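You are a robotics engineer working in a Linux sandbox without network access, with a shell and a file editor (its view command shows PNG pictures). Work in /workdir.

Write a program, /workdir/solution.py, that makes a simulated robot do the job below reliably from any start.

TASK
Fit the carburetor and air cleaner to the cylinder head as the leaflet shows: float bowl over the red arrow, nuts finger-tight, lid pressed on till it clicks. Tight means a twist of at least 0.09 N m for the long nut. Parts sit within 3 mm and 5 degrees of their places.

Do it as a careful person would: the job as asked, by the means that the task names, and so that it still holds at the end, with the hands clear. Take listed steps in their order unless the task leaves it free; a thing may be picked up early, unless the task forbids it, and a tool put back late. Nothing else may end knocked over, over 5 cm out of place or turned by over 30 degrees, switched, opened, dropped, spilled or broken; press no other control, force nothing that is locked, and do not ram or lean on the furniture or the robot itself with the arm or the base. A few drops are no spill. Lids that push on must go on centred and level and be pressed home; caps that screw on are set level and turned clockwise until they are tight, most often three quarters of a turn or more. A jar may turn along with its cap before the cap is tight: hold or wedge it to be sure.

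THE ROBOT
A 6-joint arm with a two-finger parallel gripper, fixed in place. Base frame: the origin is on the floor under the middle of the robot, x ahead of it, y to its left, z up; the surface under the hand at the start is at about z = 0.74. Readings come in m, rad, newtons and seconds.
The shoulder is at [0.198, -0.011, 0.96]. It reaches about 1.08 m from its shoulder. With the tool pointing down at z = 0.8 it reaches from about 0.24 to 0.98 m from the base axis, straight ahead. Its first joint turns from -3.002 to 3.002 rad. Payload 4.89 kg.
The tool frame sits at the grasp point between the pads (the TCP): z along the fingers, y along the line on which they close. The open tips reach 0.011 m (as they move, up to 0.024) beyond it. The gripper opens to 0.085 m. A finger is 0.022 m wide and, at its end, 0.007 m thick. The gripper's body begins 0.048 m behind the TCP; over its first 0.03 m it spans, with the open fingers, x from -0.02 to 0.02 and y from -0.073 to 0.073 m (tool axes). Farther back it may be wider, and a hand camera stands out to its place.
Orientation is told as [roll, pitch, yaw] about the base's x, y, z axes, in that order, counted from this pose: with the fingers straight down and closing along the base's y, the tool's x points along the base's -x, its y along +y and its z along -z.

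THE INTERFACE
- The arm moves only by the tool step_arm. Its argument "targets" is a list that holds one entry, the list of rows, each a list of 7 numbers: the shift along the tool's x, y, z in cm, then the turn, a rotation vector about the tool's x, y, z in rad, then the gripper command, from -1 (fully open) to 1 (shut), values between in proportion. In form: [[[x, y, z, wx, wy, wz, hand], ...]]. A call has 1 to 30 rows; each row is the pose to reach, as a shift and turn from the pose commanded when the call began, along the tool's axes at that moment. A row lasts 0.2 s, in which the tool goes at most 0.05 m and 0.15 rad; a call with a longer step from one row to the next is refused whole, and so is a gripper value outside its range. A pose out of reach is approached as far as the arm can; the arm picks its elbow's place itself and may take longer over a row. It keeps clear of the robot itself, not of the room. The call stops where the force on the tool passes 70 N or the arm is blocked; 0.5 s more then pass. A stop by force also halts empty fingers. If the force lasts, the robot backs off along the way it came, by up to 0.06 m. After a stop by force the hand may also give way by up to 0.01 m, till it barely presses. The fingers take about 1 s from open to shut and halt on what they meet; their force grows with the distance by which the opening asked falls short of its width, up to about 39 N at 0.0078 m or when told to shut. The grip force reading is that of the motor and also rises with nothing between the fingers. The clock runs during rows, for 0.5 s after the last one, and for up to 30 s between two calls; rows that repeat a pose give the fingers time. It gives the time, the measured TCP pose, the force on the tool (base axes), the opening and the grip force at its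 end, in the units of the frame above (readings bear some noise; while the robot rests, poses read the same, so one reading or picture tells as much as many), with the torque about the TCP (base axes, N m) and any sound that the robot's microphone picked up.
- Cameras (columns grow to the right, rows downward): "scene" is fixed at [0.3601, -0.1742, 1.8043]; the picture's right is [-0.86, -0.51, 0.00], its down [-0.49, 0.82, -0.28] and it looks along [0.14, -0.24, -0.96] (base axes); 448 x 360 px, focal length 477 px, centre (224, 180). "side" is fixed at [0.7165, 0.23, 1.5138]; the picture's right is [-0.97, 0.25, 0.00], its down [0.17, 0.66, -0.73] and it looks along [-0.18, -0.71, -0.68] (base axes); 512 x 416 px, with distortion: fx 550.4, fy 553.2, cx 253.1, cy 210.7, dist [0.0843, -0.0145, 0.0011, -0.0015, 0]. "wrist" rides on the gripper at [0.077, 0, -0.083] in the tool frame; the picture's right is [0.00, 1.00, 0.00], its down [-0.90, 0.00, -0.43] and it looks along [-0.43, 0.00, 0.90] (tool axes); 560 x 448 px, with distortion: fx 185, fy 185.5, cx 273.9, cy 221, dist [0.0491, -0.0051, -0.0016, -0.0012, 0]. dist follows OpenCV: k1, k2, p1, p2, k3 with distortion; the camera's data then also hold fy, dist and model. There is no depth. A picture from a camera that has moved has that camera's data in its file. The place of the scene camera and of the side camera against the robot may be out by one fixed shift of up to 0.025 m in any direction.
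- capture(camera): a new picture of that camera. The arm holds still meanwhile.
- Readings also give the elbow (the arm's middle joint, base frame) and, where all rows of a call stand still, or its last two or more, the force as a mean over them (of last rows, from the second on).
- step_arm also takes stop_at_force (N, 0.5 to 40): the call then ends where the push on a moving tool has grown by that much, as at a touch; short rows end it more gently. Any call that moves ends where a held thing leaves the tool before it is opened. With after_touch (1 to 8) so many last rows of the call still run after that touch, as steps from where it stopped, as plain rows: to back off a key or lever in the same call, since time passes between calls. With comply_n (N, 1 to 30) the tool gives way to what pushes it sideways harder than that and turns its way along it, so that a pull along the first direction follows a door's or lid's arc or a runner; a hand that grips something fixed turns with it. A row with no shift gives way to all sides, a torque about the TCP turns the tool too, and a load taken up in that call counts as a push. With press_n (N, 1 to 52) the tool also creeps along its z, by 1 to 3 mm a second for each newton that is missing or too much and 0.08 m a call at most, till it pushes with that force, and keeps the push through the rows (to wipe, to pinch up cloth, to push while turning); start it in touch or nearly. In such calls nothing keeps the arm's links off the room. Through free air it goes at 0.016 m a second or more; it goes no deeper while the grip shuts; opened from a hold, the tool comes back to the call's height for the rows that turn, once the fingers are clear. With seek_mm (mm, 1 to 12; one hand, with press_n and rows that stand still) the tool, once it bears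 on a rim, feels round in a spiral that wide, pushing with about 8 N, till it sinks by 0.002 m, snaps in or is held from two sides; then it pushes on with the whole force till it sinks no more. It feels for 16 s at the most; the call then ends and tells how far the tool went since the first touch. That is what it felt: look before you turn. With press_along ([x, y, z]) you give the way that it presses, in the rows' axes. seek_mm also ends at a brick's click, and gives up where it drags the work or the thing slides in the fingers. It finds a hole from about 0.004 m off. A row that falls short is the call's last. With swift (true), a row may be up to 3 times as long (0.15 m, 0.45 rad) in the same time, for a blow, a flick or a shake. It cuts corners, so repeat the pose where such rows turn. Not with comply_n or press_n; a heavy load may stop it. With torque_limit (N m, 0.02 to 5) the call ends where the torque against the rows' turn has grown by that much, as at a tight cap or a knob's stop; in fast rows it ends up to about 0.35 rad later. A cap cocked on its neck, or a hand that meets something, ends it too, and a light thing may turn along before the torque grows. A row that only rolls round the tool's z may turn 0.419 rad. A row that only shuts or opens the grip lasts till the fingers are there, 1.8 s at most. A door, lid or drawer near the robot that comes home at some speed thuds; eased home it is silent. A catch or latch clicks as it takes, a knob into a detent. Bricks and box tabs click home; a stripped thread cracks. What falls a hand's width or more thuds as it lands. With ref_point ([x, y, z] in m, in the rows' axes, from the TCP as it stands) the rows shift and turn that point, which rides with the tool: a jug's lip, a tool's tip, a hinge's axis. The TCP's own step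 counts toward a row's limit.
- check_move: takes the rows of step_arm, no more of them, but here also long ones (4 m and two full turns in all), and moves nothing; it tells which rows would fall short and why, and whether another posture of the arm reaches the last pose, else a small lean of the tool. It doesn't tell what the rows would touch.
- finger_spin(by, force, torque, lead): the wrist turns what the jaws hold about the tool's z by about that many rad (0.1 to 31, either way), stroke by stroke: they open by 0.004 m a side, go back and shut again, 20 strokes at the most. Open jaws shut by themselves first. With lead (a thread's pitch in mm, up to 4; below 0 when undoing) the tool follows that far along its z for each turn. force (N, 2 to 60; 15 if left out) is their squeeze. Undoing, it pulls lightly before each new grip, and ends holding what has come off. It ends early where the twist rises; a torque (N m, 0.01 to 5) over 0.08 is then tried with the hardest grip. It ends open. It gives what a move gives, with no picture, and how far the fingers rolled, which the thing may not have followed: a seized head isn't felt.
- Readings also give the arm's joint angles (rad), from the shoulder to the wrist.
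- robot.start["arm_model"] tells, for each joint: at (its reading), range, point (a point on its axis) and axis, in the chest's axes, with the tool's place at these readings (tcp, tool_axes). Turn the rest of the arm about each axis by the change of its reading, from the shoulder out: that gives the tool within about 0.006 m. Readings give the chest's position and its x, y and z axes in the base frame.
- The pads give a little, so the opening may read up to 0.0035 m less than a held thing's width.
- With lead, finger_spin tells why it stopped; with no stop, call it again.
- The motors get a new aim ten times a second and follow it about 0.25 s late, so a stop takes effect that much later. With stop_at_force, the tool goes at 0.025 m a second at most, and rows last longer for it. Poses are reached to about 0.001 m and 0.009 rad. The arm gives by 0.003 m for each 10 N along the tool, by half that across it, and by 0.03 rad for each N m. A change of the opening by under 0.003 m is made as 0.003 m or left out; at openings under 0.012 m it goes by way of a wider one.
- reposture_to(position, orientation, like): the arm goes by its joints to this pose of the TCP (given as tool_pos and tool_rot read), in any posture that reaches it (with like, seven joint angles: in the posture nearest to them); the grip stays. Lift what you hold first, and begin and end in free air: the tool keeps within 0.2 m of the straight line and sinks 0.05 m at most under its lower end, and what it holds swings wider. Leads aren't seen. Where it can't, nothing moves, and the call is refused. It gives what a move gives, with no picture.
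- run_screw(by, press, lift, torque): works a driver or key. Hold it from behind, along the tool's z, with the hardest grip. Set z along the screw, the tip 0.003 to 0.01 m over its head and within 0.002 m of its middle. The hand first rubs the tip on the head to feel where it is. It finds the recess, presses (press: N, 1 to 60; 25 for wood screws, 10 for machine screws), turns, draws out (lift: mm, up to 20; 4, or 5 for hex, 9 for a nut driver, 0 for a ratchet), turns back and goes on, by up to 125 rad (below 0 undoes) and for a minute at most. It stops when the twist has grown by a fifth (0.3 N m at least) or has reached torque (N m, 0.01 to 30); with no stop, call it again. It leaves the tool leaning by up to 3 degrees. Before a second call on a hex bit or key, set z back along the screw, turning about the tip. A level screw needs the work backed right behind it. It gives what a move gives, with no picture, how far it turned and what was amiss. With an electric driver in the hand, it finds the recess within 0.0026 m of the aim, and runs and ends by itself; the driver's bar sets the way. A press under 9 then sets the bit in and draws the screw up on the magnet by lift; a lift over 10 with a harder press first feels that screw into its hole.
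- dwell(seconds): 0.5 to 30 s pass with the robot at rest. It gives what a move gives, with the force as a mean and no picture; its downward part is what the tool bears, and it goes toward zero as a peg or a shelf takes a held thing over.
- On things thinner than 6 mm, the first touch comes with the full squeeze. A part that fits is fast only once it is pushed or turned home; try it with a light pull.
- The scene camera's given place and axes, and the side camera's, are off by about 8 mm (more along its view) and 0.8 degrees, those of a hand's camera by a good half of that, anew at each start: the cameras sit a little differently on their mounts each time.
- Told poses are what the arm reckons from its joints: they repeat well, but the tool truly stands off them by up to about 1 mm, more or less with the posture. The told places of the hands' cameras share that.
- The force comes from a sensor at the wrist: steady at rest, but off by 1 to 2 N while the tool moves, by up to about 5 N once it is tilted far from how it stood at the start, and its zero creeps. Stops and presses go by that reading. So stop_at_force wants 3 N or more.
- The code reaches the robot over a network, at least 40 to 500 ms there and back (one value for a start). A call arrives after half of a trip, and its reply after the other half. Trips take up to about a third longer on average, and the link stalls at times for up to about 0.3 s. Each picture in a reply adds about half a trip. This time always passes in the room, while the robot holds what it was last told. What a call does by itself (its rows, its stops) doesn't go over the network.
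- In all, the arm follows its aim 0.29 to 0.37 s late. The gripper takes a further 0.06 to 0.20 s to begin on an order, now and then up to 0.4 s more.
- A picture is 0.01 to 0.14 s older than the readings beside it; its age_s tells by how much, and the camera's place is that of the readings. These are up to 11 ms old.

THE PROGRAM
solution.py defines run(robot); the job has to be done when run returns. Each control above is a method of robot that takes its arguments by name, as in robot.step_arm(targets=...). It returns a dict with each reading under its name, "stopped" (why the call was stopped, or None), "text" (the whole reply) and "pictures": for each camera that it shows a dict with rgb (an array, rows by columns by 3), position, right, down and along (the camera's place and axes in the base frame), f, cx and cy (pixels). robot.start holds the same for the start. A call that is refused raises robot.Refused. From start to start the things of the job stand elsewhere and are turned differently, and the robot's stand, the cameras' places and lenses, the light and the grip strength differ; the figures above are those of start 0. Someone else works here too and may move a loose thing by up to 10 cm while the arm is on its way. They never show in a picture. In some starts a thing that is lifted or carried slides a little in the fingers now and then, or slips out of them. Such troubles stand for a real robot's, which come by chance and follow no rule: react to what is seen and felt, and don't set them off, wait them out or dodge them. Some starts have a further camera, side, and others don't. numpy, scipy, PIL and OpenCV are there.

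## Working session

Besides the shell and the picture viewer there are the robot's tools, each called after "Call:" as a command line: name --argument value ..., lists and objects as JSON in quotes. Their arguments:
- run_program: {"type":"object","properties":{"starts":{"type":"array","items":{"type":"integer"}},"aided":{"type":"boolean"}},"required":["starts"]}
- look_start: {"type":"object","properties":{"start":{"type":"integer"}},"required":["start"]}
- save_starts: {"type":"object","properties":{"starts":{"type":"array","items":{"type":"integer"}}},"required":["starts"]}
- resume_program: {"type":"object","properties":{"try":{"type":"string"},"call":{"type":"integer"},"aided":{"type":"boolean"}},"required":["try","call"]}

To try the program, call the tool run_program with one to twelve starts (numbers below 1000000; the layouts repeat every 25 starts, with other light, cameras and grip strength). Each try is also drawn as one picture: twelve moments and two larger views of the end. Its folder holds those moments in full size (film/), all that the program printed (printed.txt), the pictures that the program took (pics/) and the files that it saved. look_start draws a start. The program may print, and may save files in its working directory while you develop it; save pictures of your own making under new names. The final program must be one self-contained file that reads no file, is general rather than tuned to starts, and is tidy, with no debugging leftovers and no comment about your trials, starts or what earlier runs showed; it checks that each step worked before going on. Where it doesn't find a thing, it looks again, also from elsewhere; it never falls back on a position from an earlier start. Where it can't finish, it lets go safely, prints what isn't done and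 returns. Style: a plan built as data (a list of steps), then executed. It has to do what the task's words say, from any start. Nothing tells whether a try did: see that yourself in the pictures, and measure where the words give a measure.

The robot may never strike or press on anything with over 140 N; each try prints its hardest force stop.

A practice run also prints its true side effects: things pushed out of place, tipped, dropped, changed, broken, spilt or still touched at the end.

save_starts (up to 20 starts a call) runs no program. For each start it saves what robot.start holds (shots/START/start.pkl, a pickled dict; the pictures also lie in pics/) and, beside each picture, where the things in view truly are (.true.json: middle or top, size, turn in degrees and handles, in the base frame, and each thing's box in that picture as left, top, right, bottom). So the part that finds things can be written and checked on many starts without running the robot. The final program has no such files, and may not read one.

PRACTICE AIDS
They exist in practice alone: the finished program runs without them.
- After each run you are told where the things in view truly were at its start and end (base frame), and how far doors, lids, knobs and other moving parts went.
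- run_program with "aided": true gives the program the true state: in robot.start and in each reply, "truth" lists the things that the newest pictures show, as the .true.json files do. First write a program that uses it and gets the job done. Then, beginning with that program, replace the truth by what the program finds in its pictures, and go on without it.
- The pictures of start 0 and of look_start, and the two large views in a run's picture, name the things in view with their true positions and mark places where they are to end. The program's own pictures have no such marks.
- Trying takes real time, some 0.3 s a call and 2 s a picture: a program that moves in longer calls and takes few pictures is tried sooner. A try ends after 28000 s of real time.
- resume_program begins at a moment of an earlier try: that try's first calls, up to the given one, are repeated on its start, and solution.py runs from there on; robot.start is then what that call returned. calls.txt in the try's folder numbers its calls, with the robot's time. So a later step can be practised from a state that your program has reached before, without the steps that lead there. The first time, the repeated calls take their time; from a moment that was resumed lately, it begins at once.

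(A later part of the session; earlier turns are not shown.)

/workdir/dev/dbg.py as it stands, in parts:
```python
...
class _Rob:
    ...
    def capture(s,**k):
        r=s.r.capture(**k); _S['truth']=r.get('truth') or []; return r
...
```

View /workdir/v/a.png

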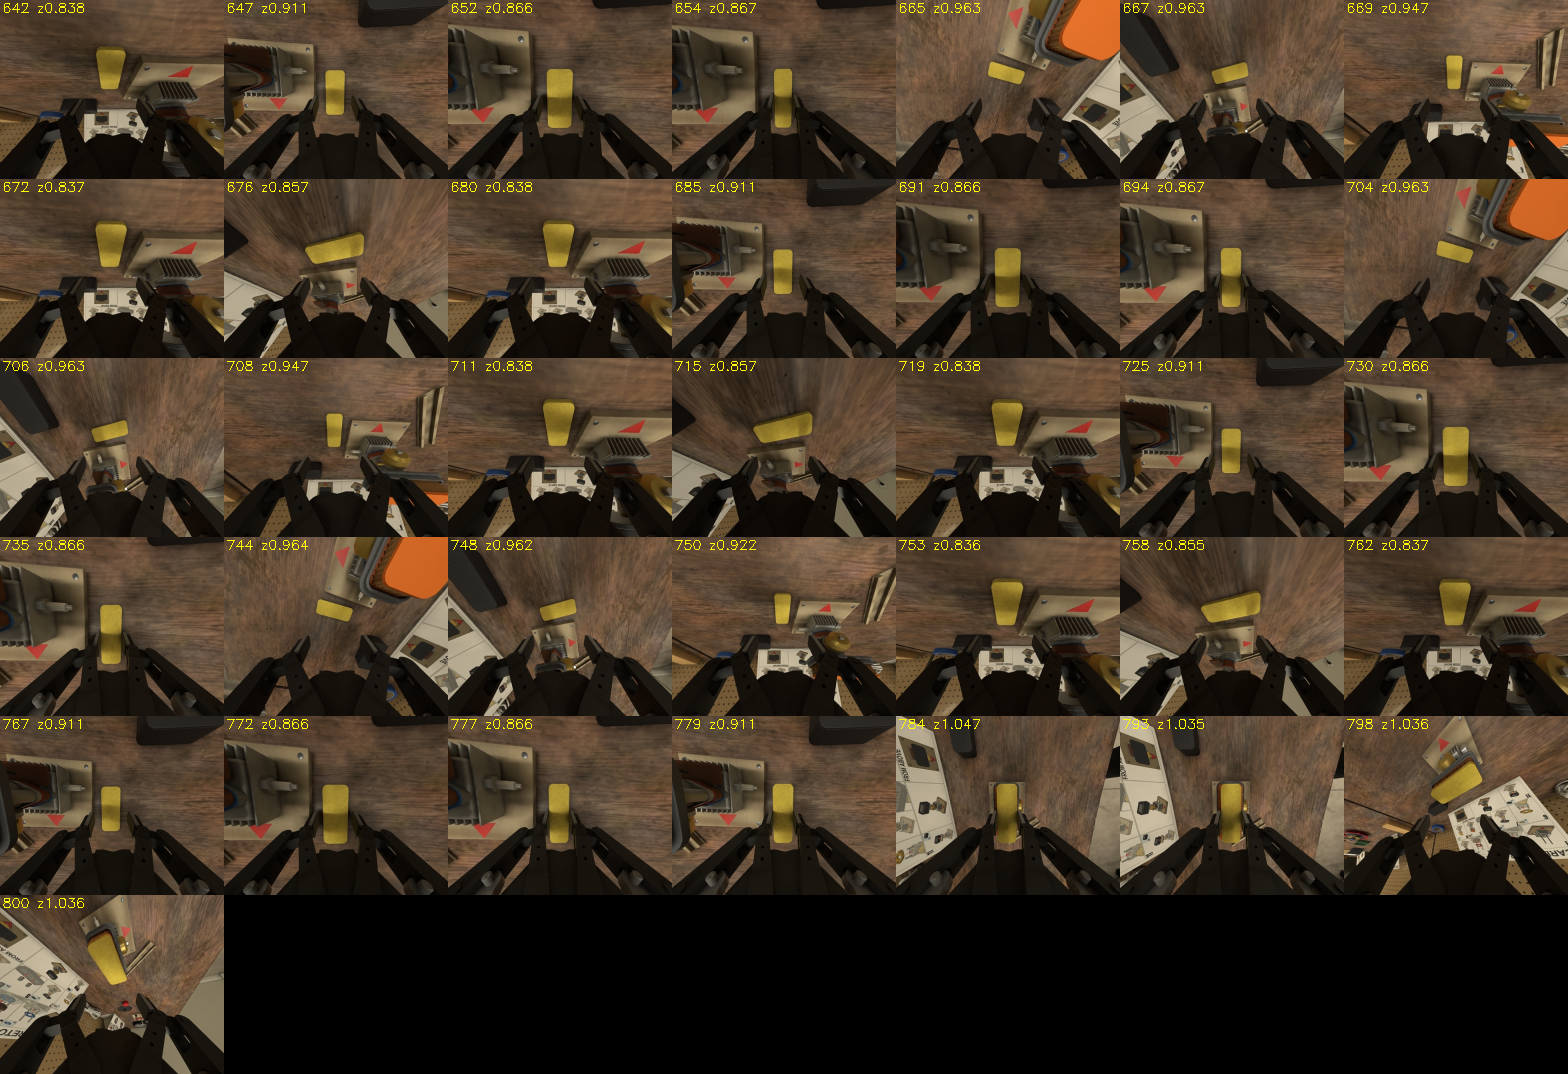

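```bash
cd /workdir && for d in 061_start415 061_start416 058_start405 058_start407; do echo "== $d"; grep -B5 -A5 "recover foam" runs/$d/dbg.txt | cut -c1-170; done
```

```text
== 061_start415
[1332s p111]     creep free (0.0 0.2 0.1) -0.1 0.3 0.4
[1332s p112]    there (506.5 -886.3 740.9) rv(-0.001 0.000 1.698) 0.89 
[1336s p112]    grip 0.033 -> 0.0334 5.8 [0.6, 0.1, 0.5]
[1337s p113]     reply: stopped in row 3: the held thing left the to   (319.5 269.0 31.5) [-0.1, 0.9, -0.3] 0.0334
[1337s p113] !! TROUBLE move it slipped in the fingers
[1337s p113]   recover foam pad held (505.7 -882.5 798.8)
[1340s p113]    grip 0.033 -> 0.0334 0.2 [-0.3, 0.5, -0.4]
[1342s p113]    grip 0.033 -> 0.0334 0.2 [-0.3, 0.6, -0.5]
[1344s p113]    grip 0.033 -> 0.0334 0.1 [-0.4, 0.7, -0.5]
[1346s p113]    grip 0.055 -> 0.0555 0.1 [-0.1, 0.7, -0.3]
[1346s p113]   let go (319.5 269.0 31.5) rv(-0.005 -0.003 -2.228) base (0.2 -0.4 137.5)
--
[1430s p120]     creep free (-0.1 -0.2 -0.0) 0.0 -0.5 -0.1
[1430s p121]    there (506.5 -887.4 740.9) rv(-0.000 -0.001 -1.442) 0.88 
[1438s p121]    grip 0.033 -> 0.0327 14.6 [-0.3, -0.7, -0.1]
[1440s p122]     reply: stopped in row 7: the held thing left the to   (320.7 270.6 44.2) [-0.6, -0.9, -0.3] 0.0323
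[1440s p122] !! TROUBLE move it slipped in the fingers
[1440s p122]   recover foam pad held (505.9 -883.2 812.0)
[1442s p122]    grip 0.033 -> 0.0323 0.1 [-0.5, -0.8, 0.0]
[1444s p122]    grip 0.033 -> 0.0323 0.0 [-0.6, -0.8, -0.3]
[1447s p122]    grip 0.033 -> 0.0323 0.0 [-0.6, -0.6, -0.2]
[1449s p122]    grip 0.055 -> 0.0555 0.1 [-0.6, -0.6, -0.1]
[1449s p122]   let go (320.7 270.6 44.3) rv(-0.006 -0.000 0.911) base (0.2 -0.4 137.5)
== 061_start416
[1305s p117]     reply: stopped in row 2: touch as was asked; the co   (0.1 1.3 179.6) [-0.4, -0.2, -0.2] 0.0348
[1305s p117]     creep TOUCH (0.1 1.3 179.6) -0.1
[1307s p118]    hold (1.9 -4.3) 0.036 share 0.74 0.74 n=137 TRUE (3.5 1.0 -5.8) tilt 0
[1311s p118]     creep TOUCH (-0.1 -1.8 179.6) 3.0
[1311s p118] !! TROUBLE set_on it does not go on
[1311s p118]   recover foam pad held (563.6 400.4 937.4)
[1313s p118]    grip 0.033 -> 0.0348 4.3 [-0.6, -0.5, 3.1]
[1314s p118]   free place (570.6 233.9 742.1) rv(0.000 0.000 1.570)
[1325s p118]     reply: stopped in row 14: touch as was asked; the c   (164.9 5.2 10.4) [0.1, -0.1, 0.0] 0.0348
[1329s p118]    grip 0.055 -> 0.0557 0.0 [-0.1, 0.0, 0.3]
[1329s p118]   let go (164.9 5.2 10.4) rv(-0.000 0.003 -3.141) base (0.3 0.8 136.3)
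--
[1416s p126]    there (571.0 236.0 739.7) rv(0.000 -0.000 -1.567) 0.89 
[1420s p126]    grip 0.033 -> 0.0343 4.9 [0.6, 0.0, 1.5]
[1422s p128]    hold (0.0 1.2) -0.005 share 0.89 0.89 n=104 TRUE (-0.8 -1.0 4.6) tilt 0
[1427s p128]     reply: stopped in row 5: the held thing left the to thud  (55.7 1.9 207.3) [0.9, 0.0, 0.3] 0.0319
[1427s p128] !! TROUBLE move it slipped in the fingers
[1427s p128]   recover foam pad held (567.6 343.7 970.1)
[1429s p128]    grip 0.033 -> 0.0319 0.1 [0.2, -0.4, -0.1]
[1431s p128]    grip 0.033 -> 0.0319 0.0 [0.4, -0.6, 0.2]
[1433s p128]    grip 0.033 -> 0.0319 0.0 [0.6, -0.2, 0.2]
[1436s p128]    grip 0.055 -> 0.0552 0.1 [0.7, -0.4, 0.1]
[1436s p128]   let go (55.6 1.9 207.2) rv(-0.003 0.004 -0.001) base (0.3 0.8 136.3)
== 058_start405
[1381s p104]    there (563.8 387.9 740.7) rv(-0.000 0.000 1.363) 0.79 
[1384s p104]     reply: stopped in row 6: the held thing left the to   (564.1 387.9 764.4) [-1.2, -0.4, 1.9] 0.036
[1389s p104]    grip 0.033 -> 0.0335 6.9 [-0.4, 0.0, 0.6]
[1392s p105]     reply: stopped in row 7: the held thing left the to   (-36.8 -152.4 45.4) [-1.1, -0.2, -0.4] 0.0353
[1392s p105] !! TROUBLE move it slipped in the fingers
[1392s p105]   recover foam pad held (563.8 387.4 809.6)
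[1394s p105]    grip 0.033 -> 0.0325 0.1 [-0.5, -0.4, -0.1]
[1397s p105]    grip 0.033 -> 0.0325 0.0 [-0.4, -0.2, -0.2]
[1399s p105]    grip 0.033 -> 0.0325 0.0 [-0.5, -0.3, -0.1]
[1402s p105]    grip 0.055 -> 0.0552 0.2 [-0.3, -0.4, 0.0]
[1402s p105]   let go (-36.8 -152.4 45.4) rv(0.002 0.001 2.934) base (0.2 -0.5 136.6)
== 058_start407
[1175s p98]     reply: stopped in row 5: the held thing left the to   (809.7 -509.0 764.3) [-0.6, -0.2, 2.3] 0.0353
[1177s p98]     reply: stopped in row 4: the held thing left the to   (809.7 -508.9 764.4) [-0.7, 0.2, 0.9] 0.0348
[1177s p98]    grip 0.033 -> 0.0348 12.8 [-0.7, 0.2, 0.9]
[1178s p99]     reply: stopped in row 3: the held thing left the to   (-12.4 166.5 32.2) [-0.5, 0.0, 0.4] 0.0329
[1178s p99] !! TROUBLE move it slipped in the fingers
[1178s p99]   recover foam pad held (809.5 -508.6 796.0)
[1180s p99]    grip 0.033 -> 0.0329 0.0 [-0.1, 0.0, 0.2]
[1183s p99]    grip 0.033 -> 0.0329 0.1 [-0.1, 0.1, 0.5]
[1185s p99]    grip 0.033 -> 0.0329 0.1 [-0.1, 0.1, 0.2]
[1187s p99]    grip 0.055 -> 0.0547 0.1 [-0.3, 0.2, 0.1]
[1187s p99]   let go (-12.4 166.5 32.3) rv(-0.002 0.002 2.346) base (0.3 0.6 136.4)
```

```bash
cd /workdir && for f in runs/05[5-9]*/dbg.txt runs/06*/dbg.txt; do grep -H -A1 "grip 0.033 " $f | cut -c6-150; done | grep -v '^$' | head -110
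```

```text
055_start206/dbg.txt:[1808s p154]    grip 0.033 -> 0.0349 5.4 [-0.3, -0.6, 3.9]
055_start206/dbg.txt-[1810s p156]    hold (0.1 0.9) -0.002 share 0.91 0.91 n=114 TRUE (0.3 -0.2 4.8) tilt 0
055_start208/dbg.txt:[1712s p133]    grip 0.033 -> 0.0379 15.2 [-0.1, -0.6, 0.3]
055_start208/dbg.txt-[1714s p135]    hold (-0.4 1.8) -0.019 share 0.83 0.83 n=133 TRUE (-0.1 0.3 4.4) tilt 0
055_start210/dbg.txt:[1298s p98]    grip 0.033 -> 0.0348 5.2 [0.0, 0.4, 3.9]
055_start210/dbg.txt-[1301s p100]    hold (-0.0 1.1) -0.002 share 0.93 0.93 n=109 TRUE (0.4 -0.2 5.2) tilt 0
055_start211/dbg.txt:[1274s p109]    grip 0.033 -> 0.034 5.2 [0.2, -0.3, 2.6]
055_start211/dbg.txt-[1277s p110]     reply: stopped in row 7: the held thing left the to   (-33.5 141.3 44.4) [0.7, 0.0, -0.4] 0.0324
055_start211/dbg.txt:[1279s p110]    grip 0.033 -> 0.0328 0.1 [0.6, -0.4, -0.4]
055_start211/dbg.txt:[1281s p110]    grip 0.033 -> 0.0328 0.1 [0.6, -0.4, -0.1]
055_start211/dbg.txt:[1283s p110]    grip 0.033 -> 0.0328 0.0 [0.4, -0.3, -0.4]
055_start211/dbg.txt-[1286s p110]    grip 0.055 -> 0.0556 0.1 [0.8, -0.1, -0.5]
055_start211/dbg.txt:[1372s p118]    grip 0.033 -> 0.034 4.7 [0.3, 0.1, 2.8]
055_start211/dbg.txt-[1375s p120]    hold (0.0 1.2) -0.001 share 0.84 0.85 n=98 TRUE (-0.1 0.4 4.7) tilt 0
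055_start216/dbg.txt:[1245s p99]    grip 0.033 -> 0.0395 13.0 [0.0, 0.3, -0.3]
055_start216/dbg.txt-[1248s p101]    hold (-0.0 1.4) -0.011 share 0.71 0.80 n=122 TRUE (-0.3 0.7 5.9) tilt 0
055_start217/dbg.txt:[1508s p123]    grip 0.033 -> 0.0348 5.0 [0.3, -0.7, 2.9]
055_start217/dbg.txt-[1511s p125]    hold (0.1 1.0) -0.002 share 0.95 0.95 n=118 TRUE (0.8 1.2 4.0) tilt 0
055_start221/dbg.txt:[1333s p102]    grip 0.033 -> 0.0352 4.9 [0.2, -0.3, 3.1]
055_start221/dbg.txt-[1336s p103]     reply: stopped in row 7: the held thing left the to   (222.2 128.1 44.5) [0.0, 0.2, -0.1] 0.0331
055_start221/dbg.txt:[1338s p103]    grip 0.033 -> 0.0331 0.0 [0.1, 0.0, -0.1]
055_start221/dbg.txt:[1341s p103]    grip 0.033 -> 0.0331 0.0 [0.0, -0.2, -0.1]
055_start221/dbg.txt:[1343s p103]    grip 0.033 -> 0.0331 0.1 [0.2, 0.1, -0.1]
055_start221/dbg.txt-[1346s p103]    grip 0.055 -> 0.0552 0.0 [0.0, -0.1, -0.1]
055_start221/dbg.txt:[1438s p111]    grip 0.033 -> 0.0348 5.4 [0.3, -0.5, 2.5]
055_start221/dbg.txt-[1441s p113]    hold (0.0 1.1) 0.001 share 0.85 0.85 n=126 TRUE (-0.0 1.2 3.9) tilt 0
055_start24/dbg.txt:[1356s p105]    grip 0.033 -> 0.0344 6.1 [0.2, 0.0, 0.7]
055_start24/dbg.txt-[1359s p107]    hold (0.1 1.2) 0.001 share 0.87 0.87 n=119 TRUE (-1.2 -0.1 4.1) tilt 0
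055_start3/dbg.txt:[1260s p102]    grip 0.033 -> 0.0351 5.9 [0.4, -0.3, 3.0]
055_start3/dbg.txt-[1262s p104]    hold (0.0 0.9) -0.001 share 0.89 0.89 n=117 TRUE (-0.3 1.3 3.9) tilt 0
055_start5/dbg.txt:[2099s p168]    grip 0.033 -> 0.0352 4.9 [-0.9, 0.2, 2.9]
055_start5/dbg.txt-[2102s p170]    hold (0.0 1.2) -0.008 share 0.84 0.86 n=113 TRUE (-0.4 -0.1 4.8) tilt 0
056_start213/dbg.txt:[1701s p144]    grip 0.033 -> 0.04 0.1 [0.4, 0.0, 0.2]
056_start213/dbg.txt-[1703s p144]    grip 0.058 -> 0.0577 0.1 [0.5, 0.0, 0.6]
056_start213/dbg.txt:[1732s p147]    grip 0.033 -> 0.0348 4.8 [0.6, -0.6, 2.0]
056_start213/dbg.txt-[1735s p149]    hold (-0.1 1.2) -0.004 share 0.81 0.81 n=122 TRUE (0.1 -0.2 4.0) tilt 0
056_start219/dbg.txt:[1125s p99]    grip 0.033 -> 0.0323 6.8 [-0.1, -0.9, 2.7]
056_start219/dbg.txt-[1127s p101]    hold (-0.0 1.5) -0.000 share 0.93 0.94 n=103 TRUE (-0.5 0.3 4.4) tilt 0
056_start300/dbg.txt:[1164s p98]    grip 0.033 -> 0.0344 4.3 [-1.0, -0.6, -0.1]
056_start300/dbg.txt-[1166s p100]    hold (0.0 1.0) -0.001 share 0.87 0.87 n=112 TRUE (0.6 -0.4 3.3) tilt 0
056_start301/dbg.txt:[1263s p104]    grip 0.033 -> 0.0351 6.1 [0.1, -0.1, 2.2]
056_start301/dbg.txt-[1265s p106]    hold (0.1 1.1) -0.001 share 0.90 0.90 n=117 TRUE (-0.2 -0.7 4.2) tilt 0
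056_start302/dbg.txt:[1996s p145]    grip 0.033 -> 0.0348 4.8 [0.1, -0.7, 1.7]
056_start302/dbg.txt-[1999s p147]    hold (0.1 1.1) -0.004 share 0.94 0.94 n=125 TRUE (0.2 -0.1 3.4) tilt 0
056_start304/dbg.txt:[1346s p108]    grip 0.033 -> 0.0353 4.6 [-0.1, 0.1, 2.0]
056_start304/dbg.txt-[1349s p110]    hold (0.0 1.0) -0.002 share 0.93 0.94 n=120 TRUE (-1.5 0.9 2.8) tilt 0
056_start307/dbg.txt:[1173s p104]    grip 0.033 -> 0.0344 5.8 [0.0, 0.0, 3.0]
056_start307/dbg.txt-[1175s p106]    hold (0.0 1.1) -0.001 share 0.93 0.93 n=108 TRUE (1.8 -0.4 6.0) tilt 0
056_start309/dbg.txt:[1457s p109]    grip 0.033 -> 0.0353 6.2 [1.8, 0.4, 3.4]
056_start309/dbg.txt-[1460s p111]    hold (0.2 1.1) -0.007 share 0.89 0.89 n=125 TRUE (-0.1 0.3 4.9) tilt 0
056_start312/dbg.txt:[1123s p98]    grip 0.033 -> 0.0365 16.0 [0.1, -0.1, 1.0]
056_start312/dbg.txt-[1126s p100]    hold (-1.3 7.3) -0.005 share 0.29 0.79 n=134 TRUE (2.2 -0.5 10.8) tilt 0
056_start314/dbg.txt:[1647s p142]    grip 0.033 -> 0.0384 14.5 [1.0, 0.6, 5.6]
056_start314/dbg.txt-[1649s p144]    hold (-2.1 6.8) -0.010 share 0.37 0.73 n=125 TRUE (0.9 -1.6 11.9) tilt 0
056_start315/dbg.txt:[1506s p120]    grip 0.033 -> 0.0336 4.9 [0.0, 0.2, 3.3]
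056_start315/dbg.txt-[1509s p122]    hold (0.0 1.2) 0.000 share 0.88 0.88 n=109 TRUE (1.3 -0.6 4.2) tilt 0
056_start315/dbg.txt:[1519s p122]    grip 0.033 -> 0.0323 0.0 [-0.1, 0.0, 0.2]
056_start315/dbg.txt:[1521s p122]    grip 0.033 -> 0.0323 0.0 [0.0, 0.0, 0.3]
056_start315/dbg.txt:[1524s p122]    grip 0.033 -> 0.0323 0.0 [0.2, -0.1, 0.2]
056_start315/dbg.txt-[1526s p122]    grip 0.055 -> 0.0552 0.0 [-0.2, 0.4, 0.5]
056_start315/dbg.txt:[1616s p130]    grip 0.033 -> 0.0336 5.0 [-0.1, -0.2, 0.9]
056_start315/dbg.txt-[1619s p132]    hold (0.1 1.1) -0.002 share 0.93 0.93 n=118 TRUE (-0.9 -0.5 4.6) tilt 0
057_start303/dbg.txt:[1224s p100]    grip 0.033 -> 0.0352 3.5 [-0.3, -0.7, 1.4]
057_start303/dbg.txt-[1226s p102]    hold (-0.4 1.1) 0.001 share 0.90 0.90 n=119 TRUE (0.6 0.5 4.3) tilt 0
057_start305/dbg.txt:[1633s p133]    grip 0.033 -> 0.0352 4.0 [-0.1, 0.5, 2.1]
057_start305/dbg.txt-[1635s p135]    hold (-0.0 1.1) -0.004 share 0.83 0.83 n=106 TRUE (0.9 -0.3 5.1) tilt 0
057_start305/dbg.txt:[1644s p135]    grip 0.033 -> 0.0333 0.0 [-0.4, 0.1, 0.1]
057_start305/dbg.txt:[1646s p135]    grip 0.033 -> 0.0333 0.1 [-0.1, 0.0, 0.0]
057_start305/dbg.txt:[1648s p135]    grip 0.033 -> 0.0333 0.0 [-0.1, -0.3, 0.1]
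057_start305/dbg.txt-[1651s p135]    grip 0.055 -> 0.0551 0.0 [0.2, -0.1, 0.1]
057_start305/dbg.txt:[1767s p148]    grip 0.033 -> 0.0352 4.5 [-0.2, 0.4, 1.4]
057_start305/dbg.txt-[1769s p150]    hold (-0.1 1.0) 0.000 share 0.91 0.91 n=111 TRUE (-0.2 1.2 4.8) tilt 0
057_start306/dbg.txt:[1556s p133]    grip 0.033 -> 0.0348 6.0 [0.5, 0.9, 2.7]
057_start306/dbg.txt-[1558s p135]    hold (-0.0 1.1) -0.003 share 0.88 0.89 n=117 TRUE (0.3 0.0 4.9) tilt 0
057_start308/dbg.txt:[1539s p128]    grip 0.033 -> 0.0352 5.8 [-0.1, 0.7, 2.2]
057_start308/dbg.txt-[1541s p130]    hold (-0.0 1.1) -0.002 share 0.86 0.86 n=105 TRUE (0.6 -0.2 5.5) tilt 0
057_start310/dbg.txt:[1378s p121]    grip 0.033 -> 0.0348 5.1 [-1.1, 1.1, 0.4]
057_start310/dbg.txt-[1380s p123]    hold (0.1 1.0) -0.001 share 0.83 0.83 n=110 TRUE (-1.1 -0.6 5.1) tilt 0
057_start311/dbg.txt:[1200s p101]    grip 0.033 -> 0.0352 3.6 [0.3, -0.8, 3.0]
057_start311/dbg.txt-[1202s p103]    hold (0.0 1.1) -0.002 share 0.85 0.85 n=117 TRUE (-0.5 -0.1 4.6) tilt 0
057_start316/dbg.txt:[1164s p98]    grip 0.033 -> 0.0348 4.4 [0.8, 0.3, 2.7]
057_start316/dbg.txt-[1166s p100]    hold (0.0 1.0) -0.003 share 0.91 0.91 n=111 TRUE (0.9 0.1 3.7) tilt 0
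057_start318/dbg.txt:[1162s p99]    grip 0.033 -> 0.0347 5.6 [-0.5, 0.0, 1.9]
057_start318/dbg.txt-[1164s p101]    hold (0.0 1.0) -0.002 share 0.88 0.88 n=108 TRUE (-0.0 2.1 4.5) tilt 0
057_start320/dbg.txt:[1315s p107]    grip 0.033 -> 0.0353 5.7 [-0.6, -0.6, 1.7]
057_start320/dbg.txt-[1318s p109]    hold (0.0 1.0) -0.002 share 0.94 0.94 n=124 TRUE (-0.5 -0.2 4.0) tilt 0
057_start323/dbg.txt:[1527s p138]    grip 0.033 -> 0.0352 5.1 [-1.0, 1.1, 2.7]
057_start323/dbg.txt-[1529s p140]    hold (-0.0 1.1) 0.007 share 0.90 0.90 n=113 TRUE (-1.1 0.0 5.1) tilt 0
057_start324/dbg.txt:[1422s p114]    grip 0.033 -> 0.0344 5.9 [-0.2, 0.5, 1.8]
057_start324/dbg.txt-[1425s p116]    hold (0.1 1.2) 0.003 share 0.91 0.91 n=107 TRUE (0.0 -0.6 4.8) tilt 0
058_start322/dbg.txt:[1266s p98]    grip 0.033 -> 0.0353 4.3 [1.3, 0.7, 1.9]
058_start322/dbg.txt-[1269s p100]    hold (0.1 0.9) 0.000 share 0.91 0.91 n=143 TRUE (-0.0 1.4 5.0) tilt 0
058_start400/dbg.txt:[1220s p100]    grip 0.033 -> 0.0351 3.5 [-0.3, -0.2, 3.2]
058_start400/dbg.txt-[1222s p102]    hold (0.0 1.0) -0.002 share 0.89 0.89 n=122 TRUE (-0.9 0.8 4.6) tilt 0
058_start401/dbg.txt:[1591s p121]    grip 0.033 -> 0.0353 4.9 [1.2, 0.6, 3.0]
058_start401/dbg.txt-[1594s p123]    hold (0.0 1.0) -0.002 share 0.83 0.84 n=130 TRUE (1.0 0.5 5.3) tilt 0
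058_start402/dbg.txt:[1213s p99]    grip 0.033 -> 0.0343 5.2 [-0.2, 0.3, 0.3]
058_start402/dbg.txt-[1216s p101]    hold (0.2 1.1) -0.003 share 0.91 0.92 n=129 TRUE (-0.3 1.2 4.6) tilt 0
058_start404/dbg.txt:[1216s p102]    grip 0.033 -> 0.0343 7.1 [-1.1, -1.0, 4.0]
058_start404/dbg.txt-[1218s p104]    hold (0.0 1.1) -0.002 share 0.93 0.93 n=116 TRUE (0.5 0.9 3.9) tilt 0
058_start405/dbg.txt:[1389s p104]    grip 0.033 -> 0.0335 6.9 [-0.4, 0.0, 0.6]
058_start405/dbg.txt-[1392s p105]     reply: stopped in row 7: the held thing left the to   (-36.8 -152.4 45.4) [-1.1, -0.2, -0.4] 0.0353
058_start405/dbg.txt:[1394s p105]    grip 0.033 -> 0.0325 0.1 [-0.5, -0.4, -0.1]
058_start405/dbg.txt:[1397s p105]    grip 0.033 -> 0.0325 0.0 [-0.4, -0.2, -0.2]
058_start405/dbg.txt:[1399s p105]    grip 0.033 -> 0.0325 0.0 [-0.5, -0.3, -0.1]
058_start405/dbg.txt-[1402s p105]    grip 0.055 -> 0.0552 0.2 [-0.3, -0.4, 0.0]
058_start405/dbg.txt:[1501s p113]    grip 0.033 -> 0.0344 5.4 [-0.9, -0.1, 0.0]
058_start405/dbg.txt-[1504s p115]    hold (0.0 1.0) -0.001 share 0.86 0.86 n=105 TRUE (-1.3 0.1 4.5) tilt 0
058_start407/dbg.txt:[1177s p98]    grip 0.033 -> 0.0348 12.8 [-0.7, 0.2, 0.9]
058_start407/dbg.txt-[1178s p99]     reply: stopped in row 3: the held thing left the to   (-12.4 166.5 32.2) [-0.5, 0.0, 0.4] 0.0329
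```

```bash
cd /workdir && cat > solution.py <<'E'
import numpy as np
def run(robot):
    S={}
    def go(op,dz=0.0,rows=1):
        n=max(rows,int(abs(dz)/0.012+.999))
        k=max(1,int(abs(dz)/0.012+.999))
        r=robot.step_arm(targets=[[[0,0,-100*dz*min(1,(i+1)/k),0,0,0,1-2*op/0.085] for i in range(n)]])
        S['r']=r
        return f"{r['grip_width']*1000:.1f}/{r['finger_force']:.0f}/{r['contact_force'][2]:.0f}"+('!' if r['stopped'] else '')
    z0=robot.start['tool_pos'][2]
    print(robot.start['tool_pos'],robot.start['grip_width'],robot.start['tool_rot'])
    for op in (0.041,0.038,0.035,0.032,0.029):
        print('step',op,go(op,rows=4),*[go(op) for _ in range(4)])
    print('open',go(0.058,rows=6))
    for op in (0.039,0.036,0.033,0.030):
        print('direct',op,go(op,rows=7),*[go(op) for _ in range(4)])
        print('  lift',go(op,0.004,3),*[go(op,rows=5) for _ in range(8)],S['r']['tool_pos'][2]-z0)
        t=[t for t in robot.capture(camera='wrist')['truth'] if t['name']=='foam pad']
        print('  ',t and (t[0]['centre'],t[0]['size']))
        go(0.058,rows=6); go(0.058,z0-S['r']['tool_pos'][2],4)
E
```

```text
(no output)
```

Call:
resume_program --try "065_start522" --call 596 --aided true

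```text
start 522: the program ran to its end; ended at 1505 s after 94 calls; force stops 0; side effects: none; picture: runs/066_start522/film.png
truly, at the start (base frame, m): port gasket middle [0.591, -0.175, 0.755], turned -98.0 degrees; insulator block middle [0.667, -0.009, 0.747], turned 58.0 degrees; carburetor gasket middle [0.656, -0.185, 0.755], turned -98.0 degrees; carburetor middle [0.863, -0.161, 0.766], turned 49.0 degrees; spacer plate middle [0.72, -0.194, 0.756], turned -98.0 degrees; air cleaner base middle [0.176, -0.555, 0.746], turned 9.0 degrees; pleated filter middle [0.36, -0.746, 0.754], turned -127.0 degrees; foam pad middle [0.499, -0.394, 0.744], turned 137.0 degrees; long nut middle [0.412, -0.434, 0.747], turned -107.0 degrees; long nut middle [0.46, -0.477, 0.747], turned -27.0 degrees; air cleaner lid middle [0.551, -0.589, 0.761], turned -132.0 degrees
truly, at the end (base frame, m): port gasket middle [0.612, -0.328, 0.805], turned -135.0 degrees; insulator block middle [0.621, -0.338, 0.812], turned -135.0 degrees; carburetor gasket middle [0.612, -0.329, 0.82], turned -136.0 degrees; carburetor middle [0.601, -0.322, 0.847], turned -135.0 degrees; spacer plate middle [0.612, -0.329, 0.875], turned -135.0 degrees; air cleaner base middle [0.611, -0.329, 0.883], turned -135.0 degrees; pleated filter middle [0.612, -0.329, 0.895], turned 45.0 degrees; foam pad middle [0.498, -0.392, 0.744], turned 138.0 degrees; long nut middle [0.627, -0.314, 0.89], turned -176.0 degrees; long nut middle [0.596, -0.344, 0.89], turned 93.0 degrees; air cleaner lid middle [0.551, -0.589, 0.761], turned -132.0 degrees; gasket stand middle [0.655, -0.184, 0.747], turned -98.0 degrees; carburetor leaflet middle [0.828, -0.578, 0.873], turned -131.0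 degrees
[0.4966, -0.3894, 0.7663] 0.0585 [0.0, 0.262, 2.396]
step 0.041 40.8/0/0 40.8/1/0 40.8/1/0 40.8/2/0 40.8/2/0
step 0.038 38.1/2/0 38.1/2/0 38.1/3/0 38.1/3/0 38.1/3/0
step 0.035 40.8/9/-0! 33.3/18/-0 40.1/12/-0! 34.3/6/1 34.3/6/1
step 0.032 33.7/7/2 33.7/7/2 33.7/7/2 33.7/7/2 33.7/7/2
step 0.029 31.6/11/2 31.6/10/2 31.6/10/2 31.6/11/2 31.6/10/2
open 58.1/0/-1
direct 0.039 39.4/2/0 39.4/2/0 39.4/2/0 39.4/2/0 39.4/2/0
  lift 39.4/1/-1 39.4/2/-1 39.4/2/-1 39.4/2/-1 39.4/2/-1 39.4/2/-1 39.4/2/-1 39.4/2/-1 39.4/2/-1 0.0038000000000000256
   ([0.5, -0.393, 0.748], [0.108, 0.044, 0.009])
direct 0.036 45.6/0/-1! 37.1/4/0 37.1/3/0 37.1/3/0 37.1/3/0
  lift 37.1/3/-1 37.1/3/-1 37.1/4/-1 37.1/3/-1 37.1/3/-1 37.1/3/-1 37.1/4/-1 37.1/4/-1 37.1/4/-1 0.0039000000000000146
   ([0.5, -0.393, 0.747], [0.108, 0.044, 0.009])
direct 0.033 34.3/6/2 34.3/6/2 34.3/6/2 34.3/6/2 34.3/6/2
  lift 34.3/6/-1 34.3/6/-1 34.3/6/-1 34.3/6/-1 34.3/6/-1 34.3/6/-1 34.3/6/-1 34.3/6/-1 34.3/6/-0 0.0046000000000000485
   ([0.499, -0.392, 0.747], [0.108, 0.044, 0.009])
direct 0.03 32.3/9/2 32.3/8/2 32.3/9/2 32.3/9/2 32.3/9/2
  lift 32.3/9/-1 32.3/9/-1 32.3/9/-1 32.3/9/-1 32.3/9/-1 32.3/8/-1 32.3/8/-1 32.3/9/-1 32.3/8/-1 0.0037000000000000366
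   ([0.499, -0.392, 0.747], [0.108, 0.044, 0.009])
```

```bash
cd /workdir && cat > solution.py <<'E'
import numpy as np
def run(robot):
    S={}
    def go(op,dz=0.0,rows=1):
        n=max(rows,int(abs(dz)/0.012+.999))
        k=max(1,int(abs(dz)/0.012+.999))
        r=robot.step_arm(targets=[[[0,0,-100*dz*min(1,(i+1)/k),0,0,0,1-2*op/0.085] for i in range(n)]])
        S['r']=r
        return f"{r['grip_width']*1000:.1f}/{r['finger_force']:.0f}"+('!' if r['stopped'] else '')
    for op in (0.033,)*10+(0.029,)*8+(0.038,)*6:
        out=[go(op,rows=7)]; w=[S['r']['grip_width']]
        for i in range(16):
            out.append(go(op,rows=2)); w.append(S['r']['grip_width'])
            if len(w)>2 and np.ptp(w[-3:])<0.0003: break
        print(op,*out)
        go(0.058,rows=6)
E
```

```text
(no output)
```

Call:
resume_program --try "065_start522" --call 596 --aided true

```text
start 522: the program ran to its end; ended at 1616 s after 129 calls; force stops 0; side effects: none; picture: runs/067_start522/film.png
truly, at the start (base frame, m): port gasket middle [0.591, -0.175, 0.755], turned -98.0 degrees; insulator block middle [0.667, -0.009, 0.747], turned 58.0 degrees; carburetor gasket middle [0.656, -0.185, 0.755], turned -98.0 degrees; carburetor middle [0.863, -0.161, 0.766], turned 49.0 degrees; spacer plate middle [0.72, -0.194, 0.756], turned -98.0 degrees; air cleaner base middle [0.176, -0.555, 0.746], turned 9.0 degrees; pleated filter middle [0.36, -0.746, 0.754], turned -127.0 degrees; foam pad middle [0.499, -0.394, 0.744], turned 137.0 degrees; long nut middle [0.412, -0.434, 0.747], turned -107.0 degrees; long nut middle [0.46, -0.477, 0.747], turned -27.0 degrees; air cleaner lid middle [0.551, -0.589, 0.761], turned -132.0 degrees
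truly, at the end (base frame, m): port gasket middle [0.612, -0.328, 0.805], turned -135.0 degrees; insulator block middle [0.621, -0.338, 0.812], turned -135.0 degrees; carburetor middle [0.601, -0.322, 0.847], turned -135.0 degrees; air cleaner base middle [0.611, -0.329, 0.883], turned -135.0 degrees; pleated filter middle [0.612, -0.329, 0.895], turned 45.0 degrees; foam pad middle [0.513, -0.404, 0.744], turned 138.0 degrees; air cleaner lid middle [0.551, -0.589, 0.761], turned -132.0 degrees; gasket stand middle [0.655, -0.184, 0.747], turned -98.0 degrees; carburetor leaflet middle [0.828, -0.578, 0.873], turned -131.0 degrees
0.033 32.6/15 38.4/2 33.3/8 34.3/3 34.0/7 34.3/6
0.033 34.3/6 35.4/6 34.3/6 34.3/6 34.3/6
0.033 37.1/3 33.7/12 35.7/1 33.7/8 32.0/18! 32.3/21 34.7/5 34.7/5 34.7/5
0.033 36.7/1 37.1/13! 34.3/6 34.3/6 34.3/6
0.033 35.7/0 33.7/8 29.6/18 30.3/20 36.0/2 33.7/4 35.4/4 34.3/7 34.3/6 34.3/6
0.033 34.0/6 34.0/6 34.0/6
0.033 34.3/6 34.3/6 34.3/6
0.033 34.7/5 34.7/6 34.7/5
0.033 36.7/4 32.6/14 35.4/1 35.7/8! 34.7/6 34.7/5 34.7/6
0.033 33.7/9 29.2/16 29.2/18 36.0/8! 34.7/8 34.3/8 35.4/5 34.7/4 34.7/5 34.7/6
0.029 31.6/10 31.6/10 31.6/10
0.029 31.3/11 31.3/10 31.3/11
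0.029 31.6/10 31.6/10 31.6/10
0.029 31.6/10 31.6/10 31.6/10
0.029 31.6/10 31.6/10 31.6/10
0.029 32.0/10 32.0/10 32.0/10
0.029 31.6/10 31.6/11 31.6/10
0.029 31.6/10 31.6/10 31.6/11
0.038 38.8/2 38.8/2 38.8/2
0.038 38.8/2 38.8/3 38.8/2
0.038 37.1/4 37.1/4 37.1/4
0.038 38.8/3 38.8/2 38.8/2
0.038 38.8/3 38.8/3 38.8/2
0.038 36.7/4 36.7/4 37.1/3 37.1/4 37.1/3
```

```bash
cd /workdir && sed -i 's/for op in (0.033,)\*10.*/for op in (0.029,)*8+(0.033,0.029,0.031)*4:/' solution.py && grep -n "for op" solution.py; grep -n " 133[0-9]\.[0-9] s" runs/061_start415/calls.txt; grep -n " 117[0-9]\.[0-9] s" runs/058_start407/calls.txt;  grep -n " 164[0-9]\.[0-9] s\| 163[0-9]\.[0-9] s" runs/056_start314/calls.txt
```

```text
10:    for op in (0.029,)*8+(0.033,0.029,0.031)*4:
532:532 1331.0 s step_arm
533:533 1332.2 s step_arm
534:534 1332.4 s capture
535:535 1335.8 s step_arm
536:536 1336.0 s capture
537:537 1337.3 s step_arm
538:538 1339.5 s step_arm
491:491 1170.4 s step_arm
492:492 1171.6 s step_arm
493:493 1172.7 s step_arm
494:494 1172.8 s capture
495:495 1174.9 s step_arm
496:496 1177.0 s step_arm
497:497 1177.1 s capture
498:498 1178.3 s step_arm
707:707 1631.0 s step_arm
708:708 1631.1 s capture
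709:709 1633.6 s step_arm
710:710 1635.8 s step_arm
711:711 1637.5 s step_arm
712:712 1637.6 s capture
713:713 1641.0 s step_arm
714:714 1642.1 s step_arm
715:715 1643.2 s step_arm
716:716 1644.4 s step_arm
717:717 1644.4 s capture
718:718 1646.7 s step_arm
719:719 1646.7 s capture
720:720 1648.9 s step_arm
721:721 1649.0 s capture
```

Call:
resume_program --try "065_start522" --call 596 --aided true

```text
start 522: the program ran to its end; ended at 1528 s after 82 calls; force stops 0; side effects: none; picture: runs/068_start522/film.png
truly, at the start (base frame, m): port gasket middle [0.591, -0.175, 0.755], turned -98.0 degrees; insulator block middle [0.667, -0.009, 0.747], turned 58.0 degrees; carburetor gasket middle [0.656, -0.185, 0.755], turned -98.0 degrees; carburetor middle [0.863, -0.161, 0.766], turned 49.0 degrees; spacer plate middle [0.72, -0.194, 0.756], turned -98.0 degrees; air cleaner base middle [0.176, -0.555, 0.746], turned 9.0 degrees; pleated filter middle [0.36, -0.746, 0.754], turned -127.0 degrees; foam pad middle [0.499, -0.394, 0.744], turned 137.0 degrees; long nut middle [0.412, -0.434, 0.747], turned -107.0 degrees; long nut middle [0.46, -0.477, 0.747], turned -27.0 degrees; air cleaner lid middle [0.551, -0.589, 0.761], turned -132.0 degrees
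truly, at the end (base frame, m): port gasket middle [0.612, -0.328, 0.805], turned -135.0 degrees; insulator block middle [0.621, -0.338, 0.812], turned -135.0 degrees; carburetor middle [0.601, -0.322, 0.847], turned -135.0 degrees; air cleaner base middle [0.611, -0.329, 0.883], turned -135.0 degrees; pleated filter middle [0.612, -0.329, 0.895], turned 45.0 degrees; foam pad middle [0.505, -0.397, 0.744], turned 138.0 degrees; air cleaner lid middle [0.551, -0.589, 0.761], turned -132.0 degrees; gasket stand middle [0.655, -0.184, 0.747], turned -98.0 degrees; carburetor leaflet middle [0.828, -0.578, 0.873], turned -131.0 degrees
0.029 31.6/10 31.6/10 31.6/10
0.029 31.6/10 31.6/10 31.6/11
0.029 31.6/10 31.6/10 31.6/10
0.029 31.6/10 31.6/10 31.6/10
0.029 31.6/11 31.6/10 31.6/10
0.029 32.0/10 32.0/10 32.0/10
0.029 31.6/10 31.6/10 31.6/10
0.029 31.6/10 31.6/10 31.6/10
0.033 38.4/15! 34.0/6 34.7/5 34.7/6 34.7/5
0.029 31.6/11 31.6/10 31.6/11
0.031 33.3/8 33.3/8 33.3/8
0.033 34.7/6 34.7/5 34.7/6
0.029 32.0/10 32.0/10 32.0/10
0.031 33.3/8 33.3/8 33.3/7
0.033 34.3/6 34.3/5 34.3/6
0.029 31.6/11 31.6/11 31.6/11
0.031 33.3/8 33.3/8 33.3/7
0.033 34.3/6 34.3/6 34.3/6
0.029 31.6/10 31.6/11 31.6/10
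0.031 32.6/4 32.6/8 32.6/8
```

```bash
cd /workdir && sed -i 's/for op in (0.029,)\*8.*/for op in (0.029,0.033,0.027)*6:/' solution.py && grep -n "for op" solution.py
```

```text
10:    for op in (0.029,0.033,0.027)*6:
```

Call:
resume_program --try "061_start415" --call 534 --aided true

```text
start 415: the program ran to its end; ended at 1491 s after 86 calls; force stops 0; side effects: none; picture: runs/069_start415/film.png
truly, at the start (base frame, m): port gasket middle [0.701, -0.355, 0.755], turned -153.0 degrees; insulator block middle [0.577, -0.29, 0.747], turned -17.0 degrees; carburetor gasket middle [0.73, -0.412, 0.755], turned -153.0 degrees; carburetor middle [0.518, -0.647, 0.766], turned 30.0 degrees; spacer plate middle [0.759, -0.47, 0.756], turned -153.0 degrees; air cleaner base middle [0.328, -0.644, 0.746], turned 12.0 degrees; pleated filter middle [0.415, -0.328, 0.754], turned -167.0 degrees; foam pad middle [0.505, -0.886, 0.744], turned 97.0 degrees; long nut middle [0.481, -0.573, 0.747], turned 134.0 degrees; long nut middle [0.357, -0.773, 0.747], turned -164.0 degrees; air cleaner lid middle [0.216, -0.823, 0.761], turned -65.0 degrees
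truly, at the end (base frame, m): port gasket middle [0.541, -0.471, 0.805], turned -136.0 degrees; insulator block middle [0.55, -0.479, 0.812], turned -135.0 degrees; carburetor gasket middle [0.541, -0.471, 0.82], turned -136.0 degrees; carburetor middle [0.53, -0.464, 0.847], turned -135.0 degrees; spacer plate middle [0.541, -0.471, 0.875], turned -136.0 degrees; air cleaner base middle [0.541, -0.47, 0.883], turned -135.0 degrees; pleated filter middle [0.541, -0.47, 0.895], turned 45.0 degrees; foam pad middle [0.506, -0.906, 0.744], turned 98.0 degrees; long nut middle [0.526, -0.485, 0.89], turned 94.0 degrees; long nut middle [0.556, -0.455, 0.891], turned 127.0 degrees; air cleaner lid middle [0.216, -0.823, 0.761], turned -65.0 degrees; masking tape middle [0.474, -1.039, 0.752], turned -135.0 degrees; carburetor leaflet middle [0.748, -0.695, 0.873], turned -139.0 degrees; length of timber middle [0.216, -1.114, 0.759], turned -48.0 degrees
0.029 31.5/8 31.5/8 31.5/8
0.033 34.6/4 34.6/5 34.6/4
0.027 30.0/11 30.0/11 30.0/11
0.029 31.5/8 31.5/8 31.5/8
0.033 31.5/0 30.0/16 35.0/0 29.3/14 33.1/13 38.0/11! 34.6/5 34.6/5 34.6/5
0.027 30.4/11 30.4/10 30.4/11
0.029 31.5/8 31.5/8 31.5/8
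0.033 33.4/8 29.3/14 31.2/18 35.0/4 35.0/5 35.0/4
0.027 30.4/10 30.4/10 30.4/11
0.029 31.5/8 31.5/8 31.5/8
0.033 35.0/4 35.0/4 35.0/4
0.027 30.0/11 30.0/11 30.0/10
0.029 31.2/8 31.2/9 31.2/9
0.033 34.6/5 34.6/5 34.6/5
0.027 30.0/10 30.0/11 30.0/10
0.029 31.5/8 31.5/8 31.5/8
0.033 29.3/14 33.8/0 36.5/3 34.6/7 38.8/14! 34.6/4 34.6/4 34.6/5
0.027 30.0/11 30.0/11 30.0/11
```

Call:
resume_program --try "056_start314" --call 712 --aided true

```text
refused: try: one of 065_start517, 065_start512, 065_start513, 065_start519, 065_start522, 065_start516, 065_start523, 065_start515, 066_start522, 067_start522, 068_start522, 069_start415
```

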